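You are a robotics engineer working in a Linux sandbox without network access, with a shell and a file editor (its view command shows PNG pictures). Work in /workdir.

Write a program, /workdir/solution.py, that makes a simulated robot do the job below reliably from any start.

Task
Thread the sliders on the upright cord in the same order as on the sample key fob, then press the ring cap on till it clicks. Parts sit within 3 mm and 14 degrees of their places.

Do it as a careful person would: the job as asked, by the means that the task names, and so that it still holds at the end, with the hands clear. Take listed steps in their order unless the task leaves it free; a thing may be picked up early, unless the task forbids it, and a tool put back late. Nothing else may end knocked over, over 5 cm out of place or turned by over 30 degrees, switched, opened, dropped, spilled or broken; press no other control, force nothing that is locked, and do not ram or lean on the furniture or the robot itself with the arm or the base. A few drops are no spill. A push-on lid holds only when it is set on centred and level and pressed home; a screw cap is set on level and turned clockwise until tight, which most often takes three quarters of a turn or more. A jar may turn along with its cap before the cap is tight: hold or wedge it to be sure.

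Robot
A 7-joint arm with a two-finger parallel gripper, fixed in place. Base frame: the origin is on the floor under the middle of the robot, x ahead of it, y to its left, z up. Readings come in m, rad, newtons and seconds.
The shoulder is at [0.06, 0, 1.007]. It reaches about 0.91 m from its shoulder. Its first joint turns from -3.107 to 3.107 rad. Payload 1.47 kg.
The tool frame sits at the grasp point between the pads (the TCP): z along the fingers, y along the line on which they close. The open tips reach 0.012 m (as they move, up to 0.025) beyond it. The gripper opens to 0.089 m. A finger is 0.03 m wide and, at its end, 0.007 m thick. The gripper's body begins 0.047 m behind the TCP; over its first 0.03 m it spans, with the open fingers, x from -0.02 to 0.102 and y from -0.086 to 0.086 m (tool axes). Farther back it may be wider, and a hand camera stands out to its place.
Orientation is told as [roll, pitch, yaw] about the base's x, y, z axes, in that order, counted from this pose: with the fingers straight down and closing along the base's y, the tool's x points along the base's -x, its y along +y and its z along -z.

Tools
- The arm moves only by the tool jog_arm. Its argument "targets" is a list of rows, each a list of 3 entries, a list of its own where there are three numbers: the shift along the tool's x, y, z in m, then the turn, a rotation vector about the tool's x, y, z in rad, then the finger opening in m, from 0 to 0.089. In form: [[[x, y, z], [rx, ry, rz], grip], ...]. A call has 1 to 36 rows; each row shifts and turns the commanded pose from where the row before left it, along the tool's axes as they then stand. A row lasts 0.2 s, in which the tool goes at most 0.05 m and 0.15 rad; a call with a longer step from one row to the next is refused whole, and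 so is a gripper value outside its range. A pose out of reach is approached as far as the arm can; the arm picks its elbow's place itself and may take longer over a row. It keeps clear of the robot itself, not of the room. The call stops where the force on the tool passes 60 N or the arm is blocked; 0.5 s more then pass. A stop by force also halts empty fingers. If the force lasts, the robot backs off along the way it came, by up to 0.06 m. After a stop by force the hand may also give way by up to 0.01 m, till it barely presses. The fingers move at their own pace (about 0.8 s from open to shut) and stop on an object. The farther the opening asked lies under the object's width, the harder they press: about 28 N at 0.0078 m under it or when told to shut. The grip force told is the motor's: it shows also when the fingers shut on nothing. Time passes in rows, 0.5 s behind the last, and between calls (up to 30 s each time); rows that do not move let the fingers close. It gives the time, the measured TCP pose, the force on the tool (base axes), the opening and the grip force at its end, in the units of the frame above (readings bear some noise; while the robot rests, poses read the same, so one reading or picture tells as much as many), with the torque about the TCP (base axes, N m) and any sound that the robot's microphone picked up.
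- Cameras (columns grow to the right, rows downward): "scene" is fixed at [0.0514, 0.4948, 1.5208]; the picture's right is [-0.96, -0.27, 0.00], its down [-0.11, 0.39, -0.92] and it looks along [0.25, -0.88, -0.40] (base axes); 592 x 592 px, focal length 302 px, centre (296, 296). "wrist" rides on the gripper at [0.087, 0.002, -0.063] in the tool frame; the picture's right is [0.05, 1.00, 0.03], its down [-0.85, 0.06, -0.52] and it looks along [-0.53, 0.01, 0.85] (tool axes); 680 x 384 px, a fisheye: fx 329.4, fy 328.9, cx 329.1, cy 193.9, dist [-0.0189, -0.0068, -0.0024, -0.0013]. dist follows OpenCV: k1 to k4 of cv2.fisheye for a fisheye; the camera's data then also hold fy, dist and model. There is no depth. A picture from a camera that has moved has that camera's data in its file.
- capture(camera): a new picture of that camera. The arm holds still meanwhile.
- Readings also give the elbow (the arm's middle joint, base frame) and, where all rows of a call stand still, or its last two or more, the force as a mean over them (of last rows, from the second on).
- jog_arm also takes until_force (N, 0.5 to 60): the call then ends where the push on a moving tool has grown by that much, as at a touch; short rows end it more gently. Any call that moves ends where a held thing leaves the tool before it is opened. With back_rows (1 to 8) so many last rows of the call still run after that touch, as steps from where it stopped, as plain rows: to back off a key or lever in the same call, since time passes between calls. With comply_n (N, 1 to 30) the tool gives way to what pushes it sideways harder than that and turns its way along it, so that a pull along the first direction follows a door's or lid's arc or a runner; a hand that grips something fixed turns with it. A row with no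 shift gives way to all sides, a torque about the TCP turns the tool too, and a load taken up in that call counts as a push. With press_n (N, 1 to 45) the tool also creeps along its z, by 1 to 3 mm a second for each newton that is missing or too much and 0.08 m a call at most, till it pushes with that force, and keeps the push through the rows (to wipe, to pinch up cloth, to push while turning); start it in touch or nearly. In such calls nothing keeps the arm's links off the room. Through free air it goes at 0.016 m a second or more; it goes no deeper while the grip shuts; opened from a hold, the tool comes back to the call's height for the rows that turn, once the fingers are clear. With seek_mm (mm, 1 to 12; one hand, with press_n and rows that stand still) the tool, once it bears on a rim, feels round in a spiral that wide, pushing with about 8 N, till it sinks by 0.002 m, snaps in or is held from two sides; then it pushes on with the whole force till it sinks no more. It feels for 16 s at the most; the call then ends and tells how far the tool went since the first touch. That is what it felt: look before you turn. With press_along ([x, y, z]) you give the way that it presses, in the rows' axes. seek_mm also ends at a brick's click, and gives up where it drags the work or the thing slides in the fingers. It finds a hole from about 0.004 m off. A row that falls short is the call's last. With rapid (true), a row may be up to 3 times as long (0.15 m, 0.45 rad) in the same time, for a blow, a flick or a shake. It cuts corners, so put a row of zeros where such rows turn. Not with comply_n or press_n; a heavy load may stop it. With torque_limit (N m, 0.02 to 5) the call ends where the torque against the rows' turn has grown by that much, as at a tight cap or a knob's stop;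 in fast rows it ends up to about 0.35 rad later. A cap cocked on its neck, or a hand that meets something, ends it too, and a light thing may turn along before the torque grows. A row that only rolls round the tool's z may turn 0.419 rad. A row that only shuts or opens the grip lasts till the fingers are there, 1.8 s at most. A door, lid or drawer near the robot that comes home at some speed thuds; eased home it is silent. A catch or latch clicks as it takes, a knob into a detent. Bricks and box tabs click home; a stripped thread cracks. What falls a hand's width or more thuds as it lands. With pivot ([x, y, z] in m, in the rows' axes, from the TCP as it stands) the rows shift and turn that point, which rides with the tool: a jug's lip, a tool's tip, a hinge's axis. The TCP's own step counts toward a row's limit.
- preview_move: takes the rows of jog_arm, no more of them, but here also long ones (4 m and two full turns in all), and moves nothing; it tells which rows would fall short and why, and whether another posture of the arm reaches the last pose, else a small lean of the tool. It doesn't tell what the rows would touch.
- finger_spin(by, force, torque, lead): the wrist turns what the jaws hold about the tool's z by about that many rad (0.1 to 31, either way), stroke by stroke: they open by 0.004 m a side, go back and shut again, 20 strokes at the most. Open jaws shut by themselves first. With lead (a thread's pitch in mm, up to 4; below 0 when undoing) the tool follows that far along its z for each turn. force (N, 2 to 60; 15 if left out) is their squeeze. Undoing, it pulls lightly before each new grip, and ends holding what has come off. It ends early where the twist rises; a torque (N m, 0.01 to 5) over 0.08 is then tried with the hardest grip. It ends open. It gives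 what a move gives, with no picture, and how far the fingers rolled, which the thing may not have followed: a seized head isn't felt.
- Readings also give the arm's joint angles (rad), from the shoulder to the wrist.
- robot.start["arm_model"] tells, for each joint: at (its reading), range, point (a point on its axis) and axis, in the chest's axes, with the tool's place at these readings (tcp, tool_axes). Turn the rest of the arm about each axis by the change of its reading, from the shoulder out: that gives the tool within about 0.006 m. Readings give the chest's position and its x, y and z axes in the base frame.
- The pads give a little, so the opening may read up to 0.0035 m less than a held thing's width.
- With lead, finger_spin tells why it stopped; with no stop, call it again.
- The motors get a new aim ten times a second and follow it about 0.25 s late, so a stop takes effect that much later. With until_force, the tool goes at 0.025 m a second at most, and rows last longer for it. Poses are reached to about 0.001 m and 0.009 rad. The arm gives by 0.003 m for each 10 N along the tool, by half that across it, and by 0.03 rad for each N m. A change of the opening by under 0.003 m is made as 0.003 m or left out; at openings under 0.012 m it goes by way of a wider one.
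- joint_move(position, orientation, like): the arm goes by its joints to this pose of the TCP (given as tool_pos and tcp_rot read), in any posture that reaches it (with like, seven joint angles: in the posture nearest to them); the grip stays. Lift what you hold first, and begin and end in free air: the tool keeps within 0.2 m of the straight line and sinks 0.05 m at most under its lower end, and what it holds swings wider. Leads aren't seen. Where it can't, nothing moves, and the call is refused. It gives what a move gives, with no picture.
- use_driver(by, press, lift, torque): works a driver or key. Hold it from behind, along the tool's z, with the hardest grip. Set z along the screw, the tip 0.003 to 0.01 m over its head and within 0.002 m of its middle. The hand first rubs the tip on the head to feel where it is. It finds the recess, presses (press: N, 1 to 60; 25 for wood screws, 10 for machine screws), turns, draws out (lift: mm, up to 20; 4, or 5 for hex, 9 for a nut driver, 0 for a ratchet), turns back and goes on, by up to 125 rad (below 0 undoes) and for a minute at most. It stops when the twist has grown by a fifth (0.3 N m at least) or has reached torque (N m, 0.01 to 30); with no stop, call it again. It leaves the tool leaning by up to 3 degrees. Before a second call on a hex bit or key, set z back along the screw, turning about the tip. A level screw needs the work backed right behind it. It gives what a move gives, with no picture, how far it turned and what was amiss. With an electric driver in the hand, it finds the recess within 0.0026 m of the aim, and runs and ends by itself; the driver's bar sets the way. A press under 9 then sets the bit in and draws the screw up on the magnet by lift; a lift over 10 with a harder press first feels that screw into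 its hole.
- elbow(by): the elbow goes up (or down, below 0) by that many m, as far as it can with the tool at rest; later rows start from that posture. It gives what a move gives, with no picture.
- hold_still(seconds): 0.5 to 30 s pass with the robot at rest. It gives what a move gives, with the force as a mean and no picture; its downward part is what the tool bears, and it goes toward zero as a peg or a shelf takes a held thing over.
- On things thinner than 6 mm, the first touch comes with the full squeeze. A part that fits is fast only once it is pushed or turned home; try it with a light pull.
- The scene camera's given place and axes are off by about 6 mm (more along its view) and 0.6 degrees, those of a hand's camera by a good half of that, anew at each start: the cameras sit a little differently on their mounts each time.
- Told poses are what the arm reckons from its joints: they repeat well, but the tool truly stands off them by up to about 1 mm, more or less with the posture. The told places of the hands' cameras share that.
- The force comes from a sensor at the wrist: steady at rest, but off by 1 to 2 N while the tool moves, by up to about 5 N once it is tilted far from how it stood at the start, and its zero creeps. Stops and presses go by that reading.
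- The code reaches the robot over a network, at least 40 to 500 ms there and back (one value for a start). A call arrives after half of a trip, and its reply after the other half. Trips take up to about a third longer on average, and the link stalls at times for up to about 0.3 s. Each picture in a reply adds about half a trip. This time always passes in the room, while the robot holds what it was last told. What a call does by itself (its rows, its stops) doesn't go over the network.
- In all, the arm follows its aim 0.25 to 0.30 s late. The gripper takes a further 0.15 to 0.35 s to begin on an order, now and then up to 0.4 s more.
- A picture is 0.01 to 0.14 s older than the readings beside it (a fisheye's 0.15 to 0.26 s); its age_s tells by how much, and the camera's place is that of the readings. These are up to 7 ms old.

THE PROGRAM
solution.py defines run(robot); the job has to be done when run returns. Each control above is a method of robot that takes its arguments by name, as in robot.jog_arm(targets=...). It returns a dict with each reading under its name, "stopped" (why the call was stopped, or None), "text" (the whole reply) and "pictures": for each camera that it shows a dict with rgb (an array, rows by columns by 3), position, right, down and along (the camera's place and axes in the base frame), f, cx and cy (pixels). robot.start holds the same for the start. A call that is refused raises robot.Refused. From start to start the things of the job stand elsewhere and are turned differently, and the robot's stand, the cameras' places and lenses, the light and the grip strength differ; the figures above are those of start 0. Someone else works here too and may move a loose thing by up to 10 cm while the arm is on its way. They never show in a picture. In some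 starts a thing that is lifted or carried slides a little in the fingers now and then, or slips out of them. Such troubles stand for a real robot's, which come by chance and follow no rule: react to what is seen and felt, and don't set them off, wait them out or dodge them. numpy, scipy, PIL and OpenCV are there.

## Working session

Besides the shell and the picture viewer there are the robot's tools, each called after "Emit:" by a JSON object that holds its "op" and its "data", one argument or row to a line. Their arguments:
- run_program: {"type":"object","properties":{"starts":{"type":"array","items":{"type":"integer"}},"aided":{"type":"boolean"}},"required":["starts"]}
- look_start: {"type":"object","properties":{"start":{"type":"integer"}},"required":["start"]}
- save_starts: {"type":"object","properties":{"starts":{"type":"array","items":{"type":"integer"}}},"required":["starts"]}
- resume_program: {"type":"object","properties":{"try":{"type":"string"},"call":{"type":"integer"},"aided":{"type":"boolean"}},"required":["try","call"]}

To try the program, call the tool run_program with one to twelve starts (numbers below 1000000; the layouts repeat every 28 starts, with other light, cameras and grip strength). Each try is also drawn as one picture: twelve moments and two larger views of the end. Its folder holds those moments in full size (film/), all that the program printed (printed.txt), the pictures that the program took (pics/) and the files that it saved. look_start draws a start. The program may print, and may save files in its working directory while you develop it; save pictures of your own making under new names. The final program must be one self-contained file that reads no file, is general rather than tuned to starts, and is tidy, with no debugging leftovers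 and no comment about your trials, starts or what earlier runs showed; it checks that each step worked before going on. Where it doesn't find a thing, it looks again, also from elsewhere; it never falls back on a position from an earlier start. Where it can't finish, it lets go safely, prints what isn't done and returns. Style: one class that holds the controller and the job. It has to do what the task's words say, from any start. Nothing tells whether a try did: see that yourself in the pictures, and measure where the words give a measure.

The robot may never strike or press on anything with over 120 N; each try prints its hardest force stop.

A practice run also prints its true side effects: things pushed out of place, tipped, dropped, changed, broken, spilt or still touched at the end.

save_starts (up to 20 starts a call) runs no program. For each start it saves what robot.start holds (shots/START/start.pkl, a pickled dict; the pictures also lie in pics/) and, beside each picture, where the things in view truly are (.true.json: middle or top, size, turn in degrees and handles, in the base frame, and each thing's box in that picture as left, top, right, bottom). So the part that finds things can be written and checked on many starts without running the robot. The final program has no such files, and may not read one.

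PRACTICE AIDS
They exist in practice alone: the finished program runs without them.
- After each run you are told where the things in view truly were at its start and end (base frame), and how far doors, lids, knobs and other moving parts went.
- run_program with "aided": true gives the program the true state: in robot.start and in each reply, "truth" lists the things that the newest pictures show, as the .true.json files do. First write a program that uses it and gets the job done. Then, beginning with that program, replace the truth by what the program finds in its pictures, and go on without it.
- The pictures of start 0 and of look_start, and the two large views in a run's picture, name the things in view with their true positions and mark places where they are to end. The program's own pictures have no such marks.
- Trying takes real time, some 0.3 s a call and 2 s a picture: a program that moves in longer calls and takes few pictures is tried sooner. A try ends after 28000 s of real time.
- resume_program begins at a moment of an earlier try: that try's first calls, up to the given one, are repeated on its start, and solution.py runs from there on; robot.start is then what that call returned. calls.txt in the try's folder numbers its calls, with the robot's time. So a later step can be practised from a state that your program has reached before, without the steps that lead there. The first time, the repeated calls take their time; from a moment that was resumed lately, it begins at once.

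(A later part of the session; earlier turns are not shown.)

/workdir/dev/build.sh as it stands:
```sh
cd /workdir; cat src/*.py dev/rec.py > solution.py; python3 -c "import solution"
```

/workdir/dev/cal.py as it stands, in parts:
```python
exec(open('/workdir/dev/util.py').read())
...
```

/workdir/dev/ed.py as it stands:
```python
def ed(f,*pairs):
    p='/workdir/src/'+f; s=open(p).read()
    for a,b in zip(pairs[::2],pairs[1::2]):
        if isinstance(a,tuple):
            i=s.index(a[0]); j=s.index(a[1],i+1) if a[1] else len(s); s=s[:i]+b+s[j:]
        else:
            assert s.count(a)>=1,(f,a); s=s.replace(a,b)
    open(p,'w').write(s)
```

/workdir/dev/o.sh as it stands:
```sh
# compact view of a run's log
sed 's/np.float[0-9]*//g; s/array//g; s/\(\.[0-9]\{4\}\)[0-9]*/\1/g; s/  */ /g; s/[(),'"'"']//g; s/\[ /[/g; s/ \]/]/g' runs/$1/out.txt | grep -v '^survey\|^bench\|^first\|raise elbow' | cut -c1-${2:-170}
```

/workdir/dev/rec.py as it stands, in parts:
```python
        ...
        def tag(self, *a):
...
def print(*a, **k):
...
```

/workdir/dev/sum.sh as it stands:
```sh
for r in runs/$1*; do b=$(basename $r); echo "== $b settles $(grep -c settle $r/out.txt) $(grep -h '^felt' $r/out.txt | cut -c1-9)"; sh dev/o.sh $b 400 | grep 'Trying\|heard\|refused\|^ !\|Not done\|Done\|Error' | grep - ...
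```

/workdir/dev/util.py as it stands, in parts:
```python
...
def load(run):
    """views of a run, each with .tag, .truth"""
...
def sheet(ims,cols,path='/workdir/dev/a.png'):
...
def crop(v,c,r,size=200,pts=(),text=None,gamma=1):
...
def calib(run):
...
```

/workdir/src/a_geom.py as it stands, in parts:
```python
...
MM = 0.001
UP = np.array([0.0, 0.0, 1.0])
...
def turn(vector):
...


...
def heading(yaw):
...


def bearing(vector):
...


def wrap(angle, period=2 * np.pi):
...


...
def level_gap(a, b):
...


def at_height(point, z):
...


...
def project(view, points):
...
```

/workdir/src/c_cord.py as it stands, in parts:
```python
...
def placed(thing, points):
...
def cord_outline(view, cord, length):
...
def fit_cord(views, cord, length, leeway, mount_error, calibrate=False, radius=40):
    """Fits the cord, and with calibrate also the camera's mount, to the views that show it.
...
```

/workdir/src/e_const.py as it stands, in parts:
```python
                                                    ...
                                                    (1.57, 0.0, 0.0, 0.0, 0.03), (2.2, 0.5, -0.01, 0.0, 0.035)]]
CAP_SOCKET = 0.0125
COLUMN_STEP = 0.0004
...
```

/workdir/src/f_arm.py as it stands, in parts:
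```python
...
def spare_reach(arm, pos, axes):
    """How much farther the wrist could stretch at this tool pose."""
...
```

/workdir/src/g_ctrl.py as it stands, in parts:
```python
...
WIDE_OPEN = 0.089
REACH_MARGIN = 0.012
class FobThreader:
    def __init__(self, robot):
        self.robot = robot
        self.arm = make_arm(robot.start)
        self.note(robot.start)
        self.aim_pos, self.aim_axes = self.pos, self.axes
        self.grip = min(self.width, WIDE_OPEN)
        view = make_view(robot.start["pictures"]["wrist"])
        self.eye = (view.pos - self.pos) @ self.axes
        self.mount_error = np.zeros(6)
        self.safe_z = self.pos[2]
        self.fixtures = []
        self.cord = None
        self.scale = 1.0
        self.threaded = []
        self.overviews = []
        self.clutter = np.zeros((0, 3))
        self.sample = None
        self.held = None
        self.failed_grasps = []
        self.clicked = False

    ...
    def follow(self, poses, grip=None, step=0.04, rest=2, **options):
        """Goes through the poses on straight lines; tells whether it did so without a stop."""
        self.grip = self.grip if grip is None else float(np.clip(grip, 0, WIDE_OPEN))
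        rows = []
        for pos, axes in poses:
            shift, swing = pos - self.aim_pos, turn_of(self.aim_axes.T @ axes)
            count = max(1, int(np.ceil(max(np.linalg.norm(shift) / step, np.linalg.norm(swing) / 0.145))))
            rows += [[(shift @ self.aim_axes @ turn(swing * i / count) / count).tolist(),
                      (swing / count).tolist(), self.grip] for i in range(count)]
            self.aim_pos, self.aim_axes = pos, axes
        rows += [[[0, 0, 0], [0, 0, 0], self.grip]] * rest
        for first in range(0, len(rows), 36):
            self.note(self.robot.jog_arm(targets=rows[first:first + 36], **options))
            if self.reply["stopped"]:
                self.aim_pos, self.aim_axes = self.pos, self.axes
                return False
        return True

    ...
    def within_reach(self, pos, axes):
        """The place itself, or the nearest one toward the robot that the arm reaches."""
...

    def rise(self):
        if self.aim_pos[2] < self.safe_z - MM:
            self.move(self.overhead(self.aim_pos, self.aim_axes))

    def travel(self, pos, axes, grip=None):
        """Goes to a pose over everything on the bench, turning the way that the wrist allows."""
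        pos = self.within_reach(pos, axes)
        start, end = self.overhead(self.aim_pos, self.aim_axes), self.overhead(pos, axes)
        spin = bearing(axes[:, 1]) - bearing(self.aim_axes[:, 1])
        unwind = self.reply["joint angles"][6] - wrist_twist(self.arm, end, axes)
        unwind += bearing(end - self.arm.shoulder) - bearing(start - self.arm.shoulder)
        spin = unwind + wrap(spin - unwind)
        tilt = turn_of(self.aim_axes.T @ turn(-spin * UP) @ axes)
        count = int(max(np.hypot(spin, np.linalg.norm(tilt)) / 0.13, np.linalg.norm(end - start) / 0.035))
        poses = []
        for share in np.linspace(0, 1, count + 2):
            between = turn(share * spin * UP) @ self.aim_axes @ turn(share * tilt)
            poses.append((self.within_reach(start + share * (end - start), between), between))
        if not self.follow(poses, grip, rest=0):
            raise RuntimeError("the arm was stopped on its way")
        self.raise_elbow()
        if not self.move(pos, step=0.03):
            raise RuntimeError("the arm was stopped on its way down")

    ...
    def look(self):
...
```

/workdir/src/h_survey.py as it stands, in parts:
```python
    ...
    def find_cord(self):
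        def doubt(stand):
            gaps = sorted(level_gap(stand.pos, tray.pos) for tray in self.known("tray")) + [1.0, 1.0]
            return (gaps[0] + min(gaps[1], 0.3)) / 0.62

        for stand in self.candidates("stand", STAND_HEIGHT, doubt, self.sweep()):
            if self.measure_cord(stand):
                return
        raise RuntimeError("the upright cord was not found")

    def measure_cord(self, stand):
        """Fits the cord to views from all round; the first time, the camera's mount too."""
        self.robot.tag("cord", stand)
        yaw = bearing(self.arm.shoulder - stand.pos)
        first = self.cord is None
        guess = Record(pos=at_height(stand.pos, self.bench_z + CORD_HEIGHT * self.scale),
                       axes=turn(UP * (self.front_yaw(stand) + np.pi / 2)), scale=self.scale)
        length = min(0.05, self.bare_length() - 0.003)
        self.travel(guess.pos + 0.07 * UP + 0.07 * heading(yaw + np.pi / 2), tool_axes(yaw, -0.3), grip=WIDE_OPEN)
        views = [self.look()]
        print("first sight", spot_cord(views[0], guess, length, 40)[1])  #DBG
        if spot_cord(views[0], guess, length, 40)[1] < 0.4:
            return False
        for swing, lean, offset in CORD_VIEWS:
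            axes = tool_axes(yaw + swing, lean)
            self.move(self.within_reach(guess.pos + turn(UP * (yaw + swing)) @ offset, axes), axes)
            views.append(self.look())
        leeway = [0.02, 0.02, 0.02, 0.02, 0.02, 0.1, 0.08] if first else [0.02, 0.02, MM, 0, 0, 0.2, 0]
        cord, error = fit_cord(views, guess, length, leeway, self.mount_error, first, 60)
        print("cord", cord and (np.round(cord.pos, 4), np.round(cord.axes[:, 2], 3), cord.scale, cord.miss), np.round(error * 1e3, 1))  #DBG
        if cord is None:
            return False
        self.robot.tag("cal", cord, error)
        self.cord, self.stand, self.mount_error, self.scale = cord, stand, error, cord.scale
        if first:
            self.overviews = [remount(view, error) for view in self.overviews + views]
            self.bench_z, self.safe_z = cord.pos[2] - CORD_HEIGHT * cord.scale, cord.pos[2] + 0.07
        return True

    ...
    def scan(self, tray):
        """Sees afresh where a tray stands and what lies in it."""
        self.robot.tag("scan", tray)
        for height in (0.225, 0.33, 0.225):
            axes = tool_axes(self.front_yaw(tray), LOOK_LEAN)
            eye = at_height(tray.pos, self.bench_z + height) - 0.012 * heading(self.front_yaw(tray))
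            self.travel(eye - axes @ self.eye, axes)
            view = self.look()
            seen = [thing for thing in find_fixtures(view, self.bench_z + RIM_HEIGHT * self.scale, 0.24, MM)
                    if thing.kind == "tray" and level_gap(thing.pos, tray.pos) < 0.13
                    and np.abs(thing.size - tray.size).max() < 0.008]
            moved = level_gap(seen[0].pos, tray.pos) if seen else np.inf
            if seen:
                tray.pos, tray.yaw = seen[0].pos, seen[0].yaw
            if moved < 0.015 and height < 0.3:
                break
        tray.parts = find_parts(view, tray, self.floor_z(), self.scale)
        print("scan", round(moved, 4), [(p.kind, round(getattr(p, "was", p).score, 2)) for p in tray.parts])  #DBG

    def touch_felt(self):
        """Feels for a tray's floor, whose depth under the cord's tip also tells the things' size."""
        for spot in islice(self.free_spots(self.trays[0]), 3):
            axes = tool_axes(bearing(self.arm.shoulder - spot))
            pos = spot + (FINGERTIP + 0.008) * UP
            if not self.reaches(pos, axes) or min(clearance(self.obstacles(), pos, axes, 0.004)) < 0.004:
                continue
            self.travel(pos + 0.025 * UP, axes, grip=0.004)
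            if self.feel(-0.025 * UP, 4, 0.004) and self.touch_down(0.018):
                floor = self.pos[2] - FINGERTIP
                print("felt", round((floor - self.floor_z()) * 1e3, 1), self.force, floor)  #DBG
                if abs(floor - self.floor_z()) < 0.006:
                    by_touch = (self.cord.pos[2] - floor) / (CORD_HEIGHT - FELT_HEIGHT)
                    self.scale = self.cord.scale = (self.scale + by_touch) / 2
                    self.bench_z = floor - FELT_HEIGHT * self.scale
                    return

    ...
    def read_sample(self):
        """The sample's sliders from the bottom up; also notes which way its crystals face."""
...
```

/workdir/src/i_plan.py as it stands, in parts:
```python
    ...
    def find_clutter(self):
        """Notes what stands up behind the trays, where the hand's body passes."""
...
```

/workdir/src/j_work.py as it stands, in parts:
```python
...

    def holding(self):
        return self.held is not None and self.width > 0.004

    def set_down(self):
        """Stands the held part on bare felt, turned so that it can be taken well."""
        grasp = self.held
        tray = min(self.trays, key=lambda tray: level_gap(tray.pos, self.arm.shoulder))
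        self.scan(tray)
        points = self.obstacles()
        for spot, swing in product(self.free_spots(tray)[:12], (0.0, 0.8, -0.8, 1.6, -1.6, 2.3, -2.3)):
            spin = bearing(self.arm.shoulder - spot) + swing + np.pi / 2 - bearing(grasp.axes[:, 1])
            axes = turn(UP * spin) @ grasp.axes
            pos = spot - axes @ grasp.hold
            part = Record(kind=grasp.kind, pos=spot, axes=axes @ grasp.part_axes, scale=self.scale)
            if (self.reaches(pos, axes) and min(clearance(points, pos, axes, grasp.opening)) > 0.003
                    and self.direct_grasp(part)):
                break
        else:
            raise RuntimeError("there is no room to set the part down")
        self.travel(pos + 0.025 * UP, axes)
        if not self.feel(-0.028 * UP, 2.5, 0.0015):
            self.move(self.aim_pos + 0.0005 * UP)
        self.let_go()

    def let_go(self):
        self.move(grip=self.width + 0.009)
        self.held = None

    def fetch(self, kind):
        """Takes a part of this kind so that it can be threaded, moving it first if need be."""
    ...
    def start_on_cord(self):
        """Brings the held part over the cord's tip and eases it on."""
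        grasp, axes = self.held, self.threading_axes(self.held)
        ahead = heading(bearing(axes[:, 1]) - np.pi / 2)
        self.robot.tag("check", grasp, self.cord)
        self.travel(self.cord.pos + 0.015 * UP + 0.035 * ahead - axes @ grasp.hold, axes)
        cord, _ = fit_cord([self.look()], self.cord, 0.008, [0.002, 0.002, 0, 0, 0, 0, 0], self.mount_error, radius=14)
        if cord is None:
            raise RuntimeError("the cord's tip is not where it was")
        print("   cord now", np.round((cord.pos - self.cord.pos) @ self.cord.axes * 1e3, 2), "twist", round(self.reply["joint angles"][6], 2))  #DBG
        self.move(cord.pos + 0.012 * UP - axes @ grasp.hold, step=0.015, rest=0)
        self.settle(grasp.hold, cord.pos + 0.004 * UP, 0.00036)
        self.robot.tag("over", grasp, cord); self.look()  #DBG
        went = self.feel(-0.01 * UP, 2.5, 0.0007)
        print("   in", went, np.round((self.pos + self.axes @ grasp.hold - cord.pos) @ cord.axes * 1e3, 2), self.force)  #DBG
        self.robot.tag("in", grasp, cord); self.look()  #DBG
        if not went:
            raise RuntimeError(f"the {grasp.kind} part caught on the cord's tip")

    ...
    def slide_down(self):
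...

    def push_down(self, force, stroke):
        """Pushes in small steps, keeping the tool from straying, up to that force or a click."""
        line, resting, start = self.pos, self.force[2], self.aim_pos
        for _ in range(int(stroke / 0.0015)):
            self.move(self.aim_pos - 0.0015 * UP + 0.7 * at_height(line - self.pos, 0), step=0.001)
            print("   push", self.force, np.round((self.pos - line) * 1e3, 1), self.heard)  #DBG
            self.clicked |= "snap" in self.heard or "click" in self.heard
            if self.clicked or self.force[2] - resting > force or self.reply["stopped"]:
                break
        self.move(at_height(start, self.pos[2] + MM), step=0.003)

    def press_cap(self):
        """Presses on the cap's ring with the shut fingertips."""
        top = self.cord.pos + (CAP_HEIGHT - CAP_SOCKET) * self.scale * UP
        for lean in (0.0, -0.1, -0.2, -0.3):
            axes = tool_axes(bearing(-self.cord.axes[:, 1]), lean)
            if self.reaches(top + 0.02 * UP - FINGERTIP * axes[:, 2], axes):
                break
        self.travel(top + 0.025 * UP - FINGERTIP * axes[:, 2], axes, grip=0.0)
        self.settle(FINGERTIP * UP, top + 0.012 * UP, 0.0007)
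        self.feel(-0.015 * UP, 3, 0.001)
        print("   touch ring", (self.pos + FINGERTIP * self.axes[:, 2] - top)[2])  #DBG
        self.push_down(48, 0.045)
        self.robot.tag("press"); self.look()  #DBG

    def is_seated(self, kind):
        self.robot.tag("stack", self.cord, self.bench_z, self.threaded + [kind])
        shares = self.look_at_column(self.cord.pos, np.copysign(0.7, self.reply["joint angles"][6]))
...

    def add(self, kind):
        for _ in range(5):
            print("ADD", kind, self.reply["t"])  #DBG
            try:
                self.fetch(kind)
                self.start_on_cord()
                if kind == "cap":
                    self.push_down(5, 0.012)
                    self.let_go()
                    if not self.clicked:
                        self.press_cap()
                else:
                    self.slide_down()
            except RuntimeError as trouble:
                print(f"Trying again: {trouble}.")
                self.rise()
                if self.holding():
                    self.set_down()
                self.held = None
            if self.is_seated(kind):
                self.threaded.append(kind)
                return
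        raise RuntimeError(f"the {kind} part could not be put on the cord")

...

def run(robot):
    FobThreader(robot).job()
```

View /workdir/dev/a.png

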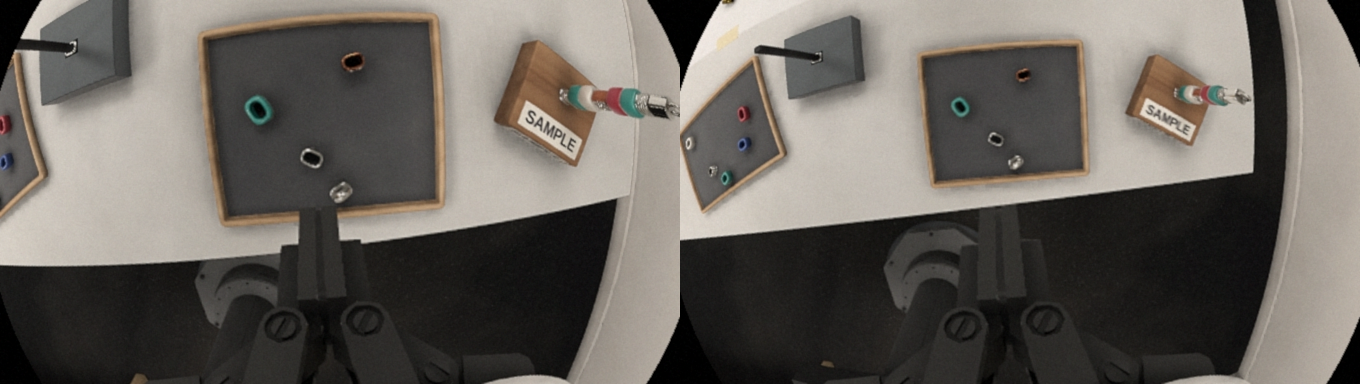

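```bash
cd /workdir && python3 - <<'E'
exec(open('dev/ed.py').read())
ed('g_ctrl.py',
'''                self.aim_pos, self.aim_axes = self.pos, self.axes
                return False
        return True

    def move''','''                self.aim_pos, self.aim_axes = self.pos, self.axes
                if self.held is not None and "left the tool" in self.reply["stopped"]:
                    self.lose()
                return False
        return True

    def move''',
('    def rise(self):','    def travel'),'''    def way_up(self):
        return [(self.within_reach(at_height(self.aim_pos, min(z, self.safe_z)), self.aim_axes), self.aim_axes)
                for z in np.arange(self.aim_pos[2], self.safe_z - MM, 0.035) + 0.035]

    def rise(self):
        self.follow(self.way_up())

''',
'''        poses = []
        for share in np.linspace(0, 1, count + 2):''','''        poses = self.way_up()
        for share in np.linspace(0, 1, count + 2)[1:]:''',
'''        self.failed_grasps = []
''','''        self.lost_at = None
        self.failed_grasps = []
''')
ed('h_survey.py',
'''        for height in (0.225, 0.33, 0.225):
''','''        near, grip = (0.225, WIDE_OPEN) if self.held is None else (0.28, None)
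        for height in (near, 0.33, near):
''',
'''            self.travel(eye - axes @ self.eye, axes)
            view = self.look()
            seen =''','''            self.travel(eye - axes @ self.eye, axes, grip)
            view = self.look()
            seen =''',
'pos, axes, 0.004)) < 0.004','pos, axes, 0.0)) < 0.004',
'axes, grip=0.004)','axes, grip=0.0)')
ed('j_work.py',
('    def holding(self):','    def set_down'),'''    def lose(self):
        kind, self.lost_at, self.held = self.held.kind, self.pos, None
        self.robot.tag("lost")
        raise RuntimeError(f"the {kind} part slipped out of the fingers")

''',
'''        self.move(grip=self.width + 0.009)
        self.held = None
''','''        self.held = None
        self.move(grip=self.width + 0.009)
''',
('    def add(self, kind):','def run(robot)'),'''    def add(self, kind, again):
        """Puts a part of this kind on the cord; after a trouble it first sees whether one is there."""
        print("ADD", kind, self.reply["t"])  #DBG
        if self.held is not None:
            self.set_down()
        if self.cord_in_doubt:
            self.find_cord()
        if not (again and self.is_seated(kind)):
            self.fetch(kind)
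            self.start_on_cord()
            if kind == "cap":
                self.push_down(5, 0.012)
                self.let_go()
            else:
                self.slide_down()
            if not self.is_seated(kind):
                raise RuntimeError(f"the {kind} part does not sit in its place on the cord")
        self.threaded.append(kind)

    def persist(self, step, tries=3):
        """Runs a step until it ends without a trouble; the step is told whether it is repeated."""
        for attempt in range(tries - 1):
            try:
                return step(attempt > 0)
            except (RuntimeError, self.robot.Refused) as trouble:
                print(f"Trying again: {trouble}.")
        return step(True)

    def job(self):
        for step in (self.find_bench, self.find_cord, self.find_trays, self.touch_felt):
            self.persist(lambda again: step())
        order = self.persist(lambda again: self.read_sample())
        self.find_clutter()
        for kind in order + ["cap"]:
            self.persist(lambda again: self.add(kind, again), 7)
        if not self.clicked:
            self.persist(lambda again: self.press_cap())
        self.rise()
        print("Done")


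''',
'''        self.robot.tag("press"); self.look()  #DBG
''','''        self.robot.tag("press"); self.look()  #DBG
        if not self.clicked:
            raise RuntimeError("the cap did not click")
''',
'''        if cord is None:
            raise RuntimeError("the cord's tip is not where it was")''','''        if cord is None:
            self.cord_in_doubt = True
            raise RuntimeError("the cord's tip is not where it was")''')
ed('h_survey.py','''            if self.measure_cord(stand):
                return''','''            if self.measure_cord(stand):
                self.cord_in_doubt = False
                return''')
E
sh dev/build.sh
```

```text
(no output)
```

Emit:
{"op": "run_program", "data": {
  "starts": [112,118,114],
  "aided": true
}}

```text
start 112: the program ran to its end; ended at 674 s after 373 calls; force stops 0; side effects: none; picture: runs/016_start112/film.png
truly, at the start (base frame, m): silver grooved slider middle [0.593, -0.027, 0.811], turned -21.0 degrees; teal ceramic slider middle [0.604, -0.38, 0.812], turned 110.0 degrees; white ceramic slider middle [0.587, -0.055, 0.812], turned -174.0 degrees; copper crystal slider middle [0.608, -0.346, 0.814], turned 125.0 degrees; red ceramic slider middle [0.64, -0.025, 0.812], turned -124.0 degrees; teal ceramic slider middle [0.65, -0.111, 0.812], turned 146.0 degrees; silver grooved slider middle [0.602, -0.429, 0.811], turned -52.0 degrees; ring cap middle [0.564, -0.379, 0.818], turned -89.0 degrees
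truly, at the end (base frame, m): teal ceramic slider middle [0.662, -0.252, 0.892], turned 88.0 degrees; white ceramic slider middle [0.662, -0.252, 0.853], turned 92.0 degrees; copper crystal slider middle [0.661, -0.252, 0.867], turned -89.0 degrees; red ceramic slider middle [0.662, -0.252, 0.88], turned -88.0 degrees; teal ceramic slider middle [0.661, -0.252, 0.842], turned 86.0 degrees; silver grooved slider middle [0.662, -0.252, 0.902], turned -92.0 degrees; ring cap middle [0.661, -0.252, 0.921], turned -92.0 degrees; upright leather cord middle [0.661, -0.252, 0.865], turned -91.0 degrees; glue cap middle [0.765, -0.154, 0.866], turned -47.0 degrees; glue bottle middle [0.765, -0.154, 0.84], turned -47.0 degrees; blue ceramic slider middle [0.599, -0.117, 0.812], turned -98.0 degrees; findings tray middle [0.6, -0.383, 0.807], turned -125.0 degrees; bead tray middle [0.632, -0.071, 0.808], turned -98.0 degrees; polishing cloth middle [0.84, -0.287, 0.803], its own corners [[0.77, -0.228, 0.803], [0.784, -0.351, 0.803], [0.906, -0.344, 0.803], [0.893, -0.221, 0.803]], 100% lying open; silver ribbed magnetic clasp half middle [0.796, -0.077, 0.807], turned -124.0 degrees; bronze ribbed magnetic clasp half middle [0.833, -0.11, 0.807], turned -126.0 degrees
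truly, parts that move: kitchen scale tare button slides from 0 (shut) to 2 (open) mm: -0 at the start, -0 to -0 on the way, -0 at the end; turntable switch slides from 0 (shut) to 24 (open) mm: 0 at the start, 0 to 0 on the way, 0 at the end

start 118: the program ran to its end; ended at 596 s after 355 calls; force stops 0; side effects: none; picture: runs/016_start118/film.png
truly, at the start (base frame, m): silver grooved slider middle [0.332, 0.393, 0.808], turned 93.0 degrees; teal ceramic slider middle [0.446, 0.386, 0.809], turned 151.0 degrees; white ceramic slider middle [0.706, 0.208, 0.809], turned -39.0 degrees; copper crystal slider middle [0.681, 0.195, 0.811], turned 45.0 degrees; red ceramic slider middle [0.353, 0.455, 0.809], turned 43.0 degrees; teal ceramic slider middle [0.367, 0.371, 0.809], turned 118.0 degrees; ring cap middle [0.735, 0.193, 0.815], turned -70.0 degrees; blue ceramic slider middle [0.419, 0.359, 0.809], turned -27.0 degrees; bead tray middle [0.383, 0.404, 0.804], turned -27.0 degrees; upright leather cord middle [0.572, 0.321, 0.863], turned -43.0 degrees
truly, at the end (base frame, m): teal ceramic slider middle [0.572, 0.322, 0.84], turned 133.0 degrees; white ceramic slider middle [0.572, 0.321, 0.851], turned -42.0 degrees; copper crystal slider middle [0.571, 0.321, 0.865], turned -43.0 degrees; red ceramic slider middle [0.572, 0.322, 0.879], turned -40.0 degrees; teal ceramic slider middle [0.572, 0.322, 0.89], turned 134.0 degrees; silver grooved slider middle [0.572, 0.322, 0.901], turned 137.0 degrees; ring cap middle [0.572, 0.322, 0.92], turned 136.0 degrees; glue cap middle [0.641, 0.509, 0.864], turned 9.0 degrees; blue ceramic slider middle [0.419, 0.359, 0.809], turned -27.0 degrees; glue bottle middle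 [0.641, 0.509, 0.837], turned 9.0 degrees; polishing cloth middle [0.717, 0.43, 0.799], its own corners [[0.627, 0.418, 0.799], [0.727, 0.346, 0.8], [0.804, 0.441, 0.799], [0.704, 0.514, 0.799]], 100% lying open; findings tray middle [0.701, 0.181, 0.804], turned -57.0 degrees; bead tray middle [0.383, 0.404, 0.804], turned -27.0 degrees; bronze ribbed magnetic clasp half middle [0.548, 0.539, 0.804], turned -63.0 degrees; bronze plain magnetic clasp half middle [0.543, 0.548, 0.804], turned -50.0 degrees; silver engraved end cap middle [0.473, 0.61, 0.803], turned 133.0 degrees
truly, parts that move: turntable switch slides from 0 (shut) to 25 (open) mm: 0 at the start, 0 to 0 on the way, 0 at the end; turntable plate turns from 0 (shut) to 360 (open) degrees: 0 at the start, 0 to 0 on the way, 0 at the end

start 114: the program ran to its end; ended at 635 s after 387 calls; force stops 0; side effects: none; picture: runs/016_start114/film.png
truly, at the start (base frame, m): teal ceramic slider middle [0.709, -0.08, 0.819], turned 24.0 degrees; white ceramic slider middle [0.65, -0.019, 0.819], turned 116.0 degrees; copper crystal slider middle [0.592, -0.371, 0.82], turned 165.0 degrees; red ceramic slider middle [0.623, -0.068, 0.819], turned 141.0 degrees; teal ceramic slider middle [0.652, -0.395, 0.818], turned -172.0 degrees; silver grooved slider middle [0.571, -0.455, 0.817], turned 5.0 degrees; ring cap middle [0.618, -0.416, 0.825], turned -120.0 degrees; blue ceramic slider middle [0.652, -0.108, 0.819], turned -65.0 degrees
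truly, at the end (base frame, m): silver grooved slider middle [0.684, -0.273, 0.839], turned 88.0 degrees; teal ceramic slider middle [0.684, -0.274, 0.85], turned -88.0 degrees; white ceramic slider middle [0.684, -0.273, 0.862], turned 94.0 degrees; copper crystal slider middle [0.684, -0.274, 0.876], turned -88.0 degrees; red ceramic slider middle [0.684, -0.274, 0.89], turned 91.0 degrees; teal ceramic slider middle [0.684, -0.274, 0.902], turned 96.0 degrees; silver grooved slider middle [0.685, -0.274, 0.913], turned -86.0 degrees; ring cap middle [0.684, -0.274, 0.932], turned -87.0 degrees; upright leather cord middle [0.684, -0.274, 0.874], turned -88.0 degrees; glue cap middle [0.787, -0.194, 0.875], turned -16.0 degrees; findings tray middle [0.616, -0.409, 0.813], turned -97.0 degrees; glue bottle middle [0.787, -0.194, 0.847], turned -16.0 degrees; blue ceramic slider middle [0.652, -0.108, 0.819], turned -65.0 degrees; polishing cloth middle [0.864, -0.299, 0.809], its own corners [[0.792, -0.245, 0.809], [0.811, -0.366, 0.809], [0.933, -0.353, 0.809], [0.914, -0.231, 0.809]], 100% lying open; bead tray middle [0.653, -0.051, 0.814], turned -65.0 degrees; bronze ribbed magnetic clasp half middle [0.854, -0.124, 0.814], turned -76.0 degrees
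truly, parts that move: turntable switch slides from 0 (shut) to 23 (open) mm: 0 at the start, 0 to 0 on the way, 0 at the end; kitchen scale tare button slides from 0 (shut) to 2 (open) mm: -0 at the start, -0 to -0 on the way, -0 at the end
```

```bash
cd /workdir && sh dev/sum.sh 016; python3 dev/cal.py 016; cat > dev/fin.py <<'E'
exec(open('/workdir/dev/util.py').read())
for run in sorted(glob.glob('runs/'+sys.argv[1]+'*')):
    log=pickle.load(open(run+'/log.pkl','rb')); T=[r['truth'] for n,k,r in log if isinstance(r,dict) and r.get('truth') and n in('capture','start')]
    if not T: continue
    c=[t for x in T for t in x if 'upright' in t['name']]; last={}
    for x in T:
        for t in x:
            if ('slider' in t['name'] or 'ring cap' in t['name']) and level_gap(t['centre'],c[-1]['centre'])<.003: last[(t['name'][:3],round(t['centre'][2]/.004))]=t
    k=[k for k in c[0] if 'turn' in k][0]
    print(run[9:],'cord',c[0][k],c[-1][k],' '.join('%s:%d'%(t['name'][:3],wrap(t[k]-c[-1][k],180)) for t in sorted([t for t in T[-1] if t in last.values()],key=lambda t:t['centre'][2])))
E
python3 dev/fin.py 016; grep -h "push\|touch ring" runs/016_start112/out.txt | cut -c1-90
```

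```text
== 016_start112 settles 29 felt 0.8 
      1  ! 668.0 None [heard: snap] [-0.72 0.54 38.05] 0.0
      1  push [-0.72 0.54 38.05] [-0.8 0.3 -2.3] heard: snap
      1 Done
== 016_start114 settles 39 felt 0.8 
      1 Trying again: the red part caught on the cords tip.
      1  ! 626.0 None [heard: snap] [0.16 0.39 5.62] 0.0104
      1  push [0.16 0.39 5.62] [-0.6 0.2 -4.9] heard: snap
      1 Done
== 016_start118 settles 34 felt -3.2
      1  ! 592.9 None [heard: snap] [0.29 -0.22 11.24] 0.0
      1  push [0.29 -0.22 11.24] [-0.3 -0.2 -1.6] heard: snap
      1 Done
start112 tip err [ 0.5  1.3 -0.2] ['felt 0.8'] scale 0.938 0.941 hold x -1 -1 -2 1 -2 -2 -2 -1 now [0.47 0.18]
start114 tip err [ 0.2 -0.2  0.5] ['felt 0.8'] scale 0.977 0.966 hold x 0 -1 -0 -0 -0 -0 -1 -1 -1 now [0.87 3.18]
start118 tip err [-0.2  0.3 -0.2] ['felt -3.2'] scale 0.945 0.950 hold x 0 1 1 -0 -0 1 1 -1 now [0.44 0.14]
   push [-0.4   0.12  0.48] [ 0.2  0.1 -2. ] 
   push [-0.49  0.19  0.41] [ 0.2 -0.1 -2.8] 
   push [-0.36  0.21  1.95] [ 0.4  0.1 -3.7] 
   push [-0.22  0.32  4.2 ] [-0.7 -0.4 -3.6] 
   push [-0.28  0.35  5.2 ] [-0.3 -0.4 -3.7] 
   push [-0.47  0.12  7.42] [ 0.6 -0.2 -3.6] 
   touch ring 0.0004949612628013522
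   push [-0.56  0.17  2.31] [ 0.   0.  -0.1] 
   push [-0.52  0.15  4.82] [ 0.4 -0.1 -0.3] 
   push [-0.61  0.31  6.56] [ 0.  -0.3 -0.4] 
   push [-0.62  0.18  7.63] [ 0.   0.3 -0.5] 
   push [-0.58  0.13  9.51] [ 0.7 -0.1 -0.5] 
   push [-0.58  0.15 10.81] [ 0.7 -0.5 -0.5] 
   push [-0.52  0.26 11.66] [ 0.3 -0.3 -0.5] 
   push [-0.52  0.27 12.71] [ 0.  -0.3 -0.7] 
   push [-0.63  0.37 14.95] [-0.2 -0.2 -0.8] 
   push [-0.85  0.27 15.94] [ 0.5  0.3 -0.6] 
   push [-0.62  0.31 18.05] [ 0.5 -0.4 -0.9] 
   push [-0.48  0.38 19.08] [ 0.4  0.1 -1. ] 
   push [-0.48  0.41 20.05] [ 0.  -0.2 -1. ] 
   push [-0.46  0.48 22.16] [ 0.5 -0.4 -0.8] 
   push [-0.5   0.5  23.27] [ 0.3 -0.1 -0.8] 
   push [-0.45  0.41 24.42] [ 0.8 -0.6 -0.9] 
   push [-0.49  0.34 26.79] [ 0.2 -0.1 -0.9] 
   push [-0.58  0.28 27.76] [ 0.7  0.  -1. ] 
   push [-0.57  0.52 29.38] [ 0.2  0.1 -1. ] 
   push [-0.31  0.53 31.59] [ 0.7  0.2 -1. ] 
   push [-0.29  0.51 32.61] [ 0.4 -0.6 -1.3] 
   push [-0.34  0.39 34.39] [ 0.5  0.1 -1.4] 
   push [-0.3   0.47 35.3 ] [ 0.1 -0.1 -1.4] 
   push [-0.4   0.49 36.73] [ 1.4 -0.6 -1.4] 
   push [-0.72  0.54 38.05] [-0.8  0.3 -2.3] heard: snapTraceback (most recent call last):
  File "/workdir/dev/fin.py", line 9, in <module>
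    k=[k for k in c[0] if 'turn' in k][0]
      ~~~~~~~~~~~~~~~~~~~~~~~~~~~~~~~~^^^
IndexError: list index out of range
```

```bash
cd /workdir && rm dev/a.png; python3 - <<'E'
exec(open('dev/util.py').read())
log=pickle.load(open('runs/016_start118/log.pkl','rb'))
L=[l for l in log if l[0]!='tag']
i=[j for j,l in enumerate(L) if l[1].get('until_force')==4][0]
for n,k,r in L[i-1:i+8]:
    print(n,k.get('until_force'),r['tool_pos'],r.get('mean force',r['force']),r['gripper_width'],(r['stopped'] or '')[:40])
print(L[0][2]['truth'][0])
print([ (t['name'],t['foot_top_z']) for t in L[0][2]['truth'] if 'tray' in t['name'] or 'teal' in t['name']])
print(os.popen('grep felt runs/016_start118/out.txt').read())
V,c,m=calib('runs/016_start114')
C=[v for v in V if v.tag[0]=='check']
print(re.findall(r'cord now \[(.*?)\]',open('runs/016_start114/out.txt').read()))
ims=[]
for v in C:
    f,_=fit_cord([v],c,0.008,[0.002,0.002,0,0,0,0,0],m,radius=14)
    ims.append(crop(v,project(v,c.pos),35,210,[project(v,placed(x,cord_outline(v,x,.008)[0])) for x in (c,f)],v.tag[1].kind,.6))
sheet(ims,5)
E
```

```text
jog_arm None [0.3721, 0.4171, 0.864] [0.13, 0.12, 0.16] 0.0 
jog_arm 4 [0.3721, 0.4173, 0.8382] [-0.2, 0.1, 0.8] 0.0 
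jog_arm 2.5 [0.3725, 0.4174, 0.8279] [0.1, -0.1, 0.9] 0.0 stopped in row 14: the force on the tool
jog_arm None [0.3725, 0.4173, 0.8296] [-0.09, -0.16, 0.53] 0.0 
jog_arm None [0.3725, 0.4174, 0.8287] [-0.01, 0.08, 0.73] 0.0 
jog_arm None [0.3727, 0.4174, 0.8277] [-0.1, 0.15, 0.66] 0.0 
jog_arm None [0.3728, 0.4174, 0.8276] [-0.49, -0.32, 2.55] 0.0 
jog_arm None [0.7994, 0.083, 1.0389] [0.1, 0.0, 0.9] 0.0 
jog_arm None [0.8004, 0.0824, 1.0369] [0.03, 0.03, 0.93] 0.0 
{'name': 'silver grooved slider', 'centre': [0.332, 0.393, 0.808], 'size': [0.014, 0.01, 0.01], 'yaw': 93.0, 'tilt': 0, 'foot_top_z': [0.803, 0.813]}
[('teal ceramic slider', [0.803, 0.815]), ('teal ceramic slider', [0.803, 0.815]), ('bead tray', [0.799, 0.81])]
felt -3.2 [-0.49 -0.32  2.55] 0.8026

['-0.32  0.02  0.  ', '-0.06  0.31  0.  ', '-0.5  0.3  0. ', ' 0.42  0.06 -0.  ', '-0.44 -3.18 -0.  ', '-0.87 -0.51  0.  ', '-0.17  0.03  0.  ', ' 0.06 -0.01 -0.  ', '0.01 0.16 0.  ']
```

View /workdir/dev/a.png

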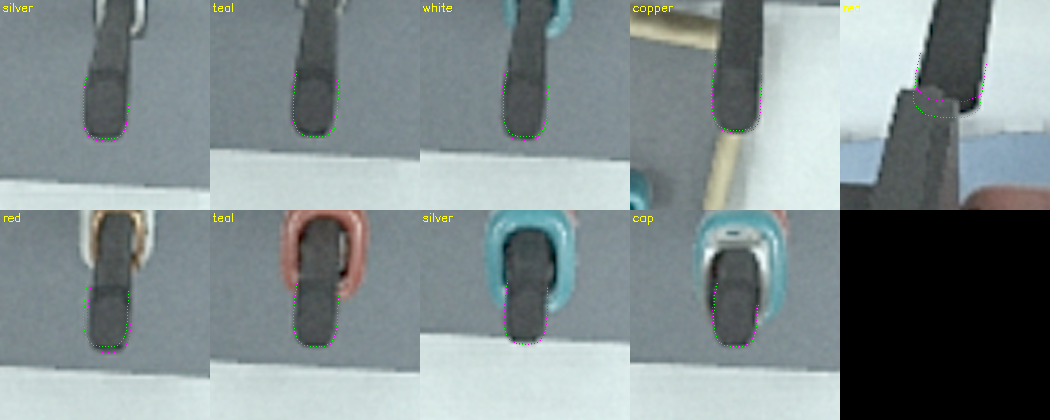

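```bash
cd /workdir && python3 - <<'E'
exec(open('dev/ed.py').read())
ed('j_work.py',
('        ahead = heading(bearing(axes[:, 1]) - np.pi / 2)\n','        cord, _ = fit_cord'),'''        over, frame = self.cord.pos - axes @ grasp.hold, turn(UP * (bearing(axes[:, 1]) - np.pi / 2))
        lookouts = [over + frame @ offset for offset in TIP_VIEWS]
        self.robot.tag("check", grasp, self.cord)
        self.travel(max(lookouts, key=lambda pos: min(spare_reach(self.arm, pos, axes), REACH_MARGIN - 0.005)), axes)
''',
'self.push_down(48, 0.045)','self.push_down(55, 0.0025, 30)',
'self.push_down(5, 0.012)','self.push_down(5, 0.0015, 8)',
'def push_down(self, force, stroke):','def push_down(self, force, step, count):',
'range(int(stroke / 0.0015))','range(count)',
'self.aim_pos - 0.0015 * UP + 0.7','self.aim_pos - step * UP + 0.7')
ed('e_const.py','CAP_SOCKET =','''TIP_VIEWS = [(0.035, 0.0, 0.015), *product([0.02, -0.01], [0.055, -0.055], [0.015])]
CAP_SOCKET =''')
ed('h_survey.py','(self.scale + by_touch) / 2','(self.scale + 2 * by_touch) / 3')
E
sed -i "s/if 'turn' in k/if 'yaw' in k/" dev/fin.py; python3 dev/fin.py 016; sh dev/build.sh
```

```text
start112 cord -91.0 -91.0 tea:-3 whi:3 cop:2 red:3 tea:-1 sil:-1 rin:-1
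start114 cord -88.0 -88.0 sil:-4 tea:0 whi:2 cop:0 red:-1 tea:4 sil:2 rin:1
start118 cord -43.0 -43.0 tea:-4 whi:1 cop:0 red:3 tea:-3 sil:0 rin:-1
```

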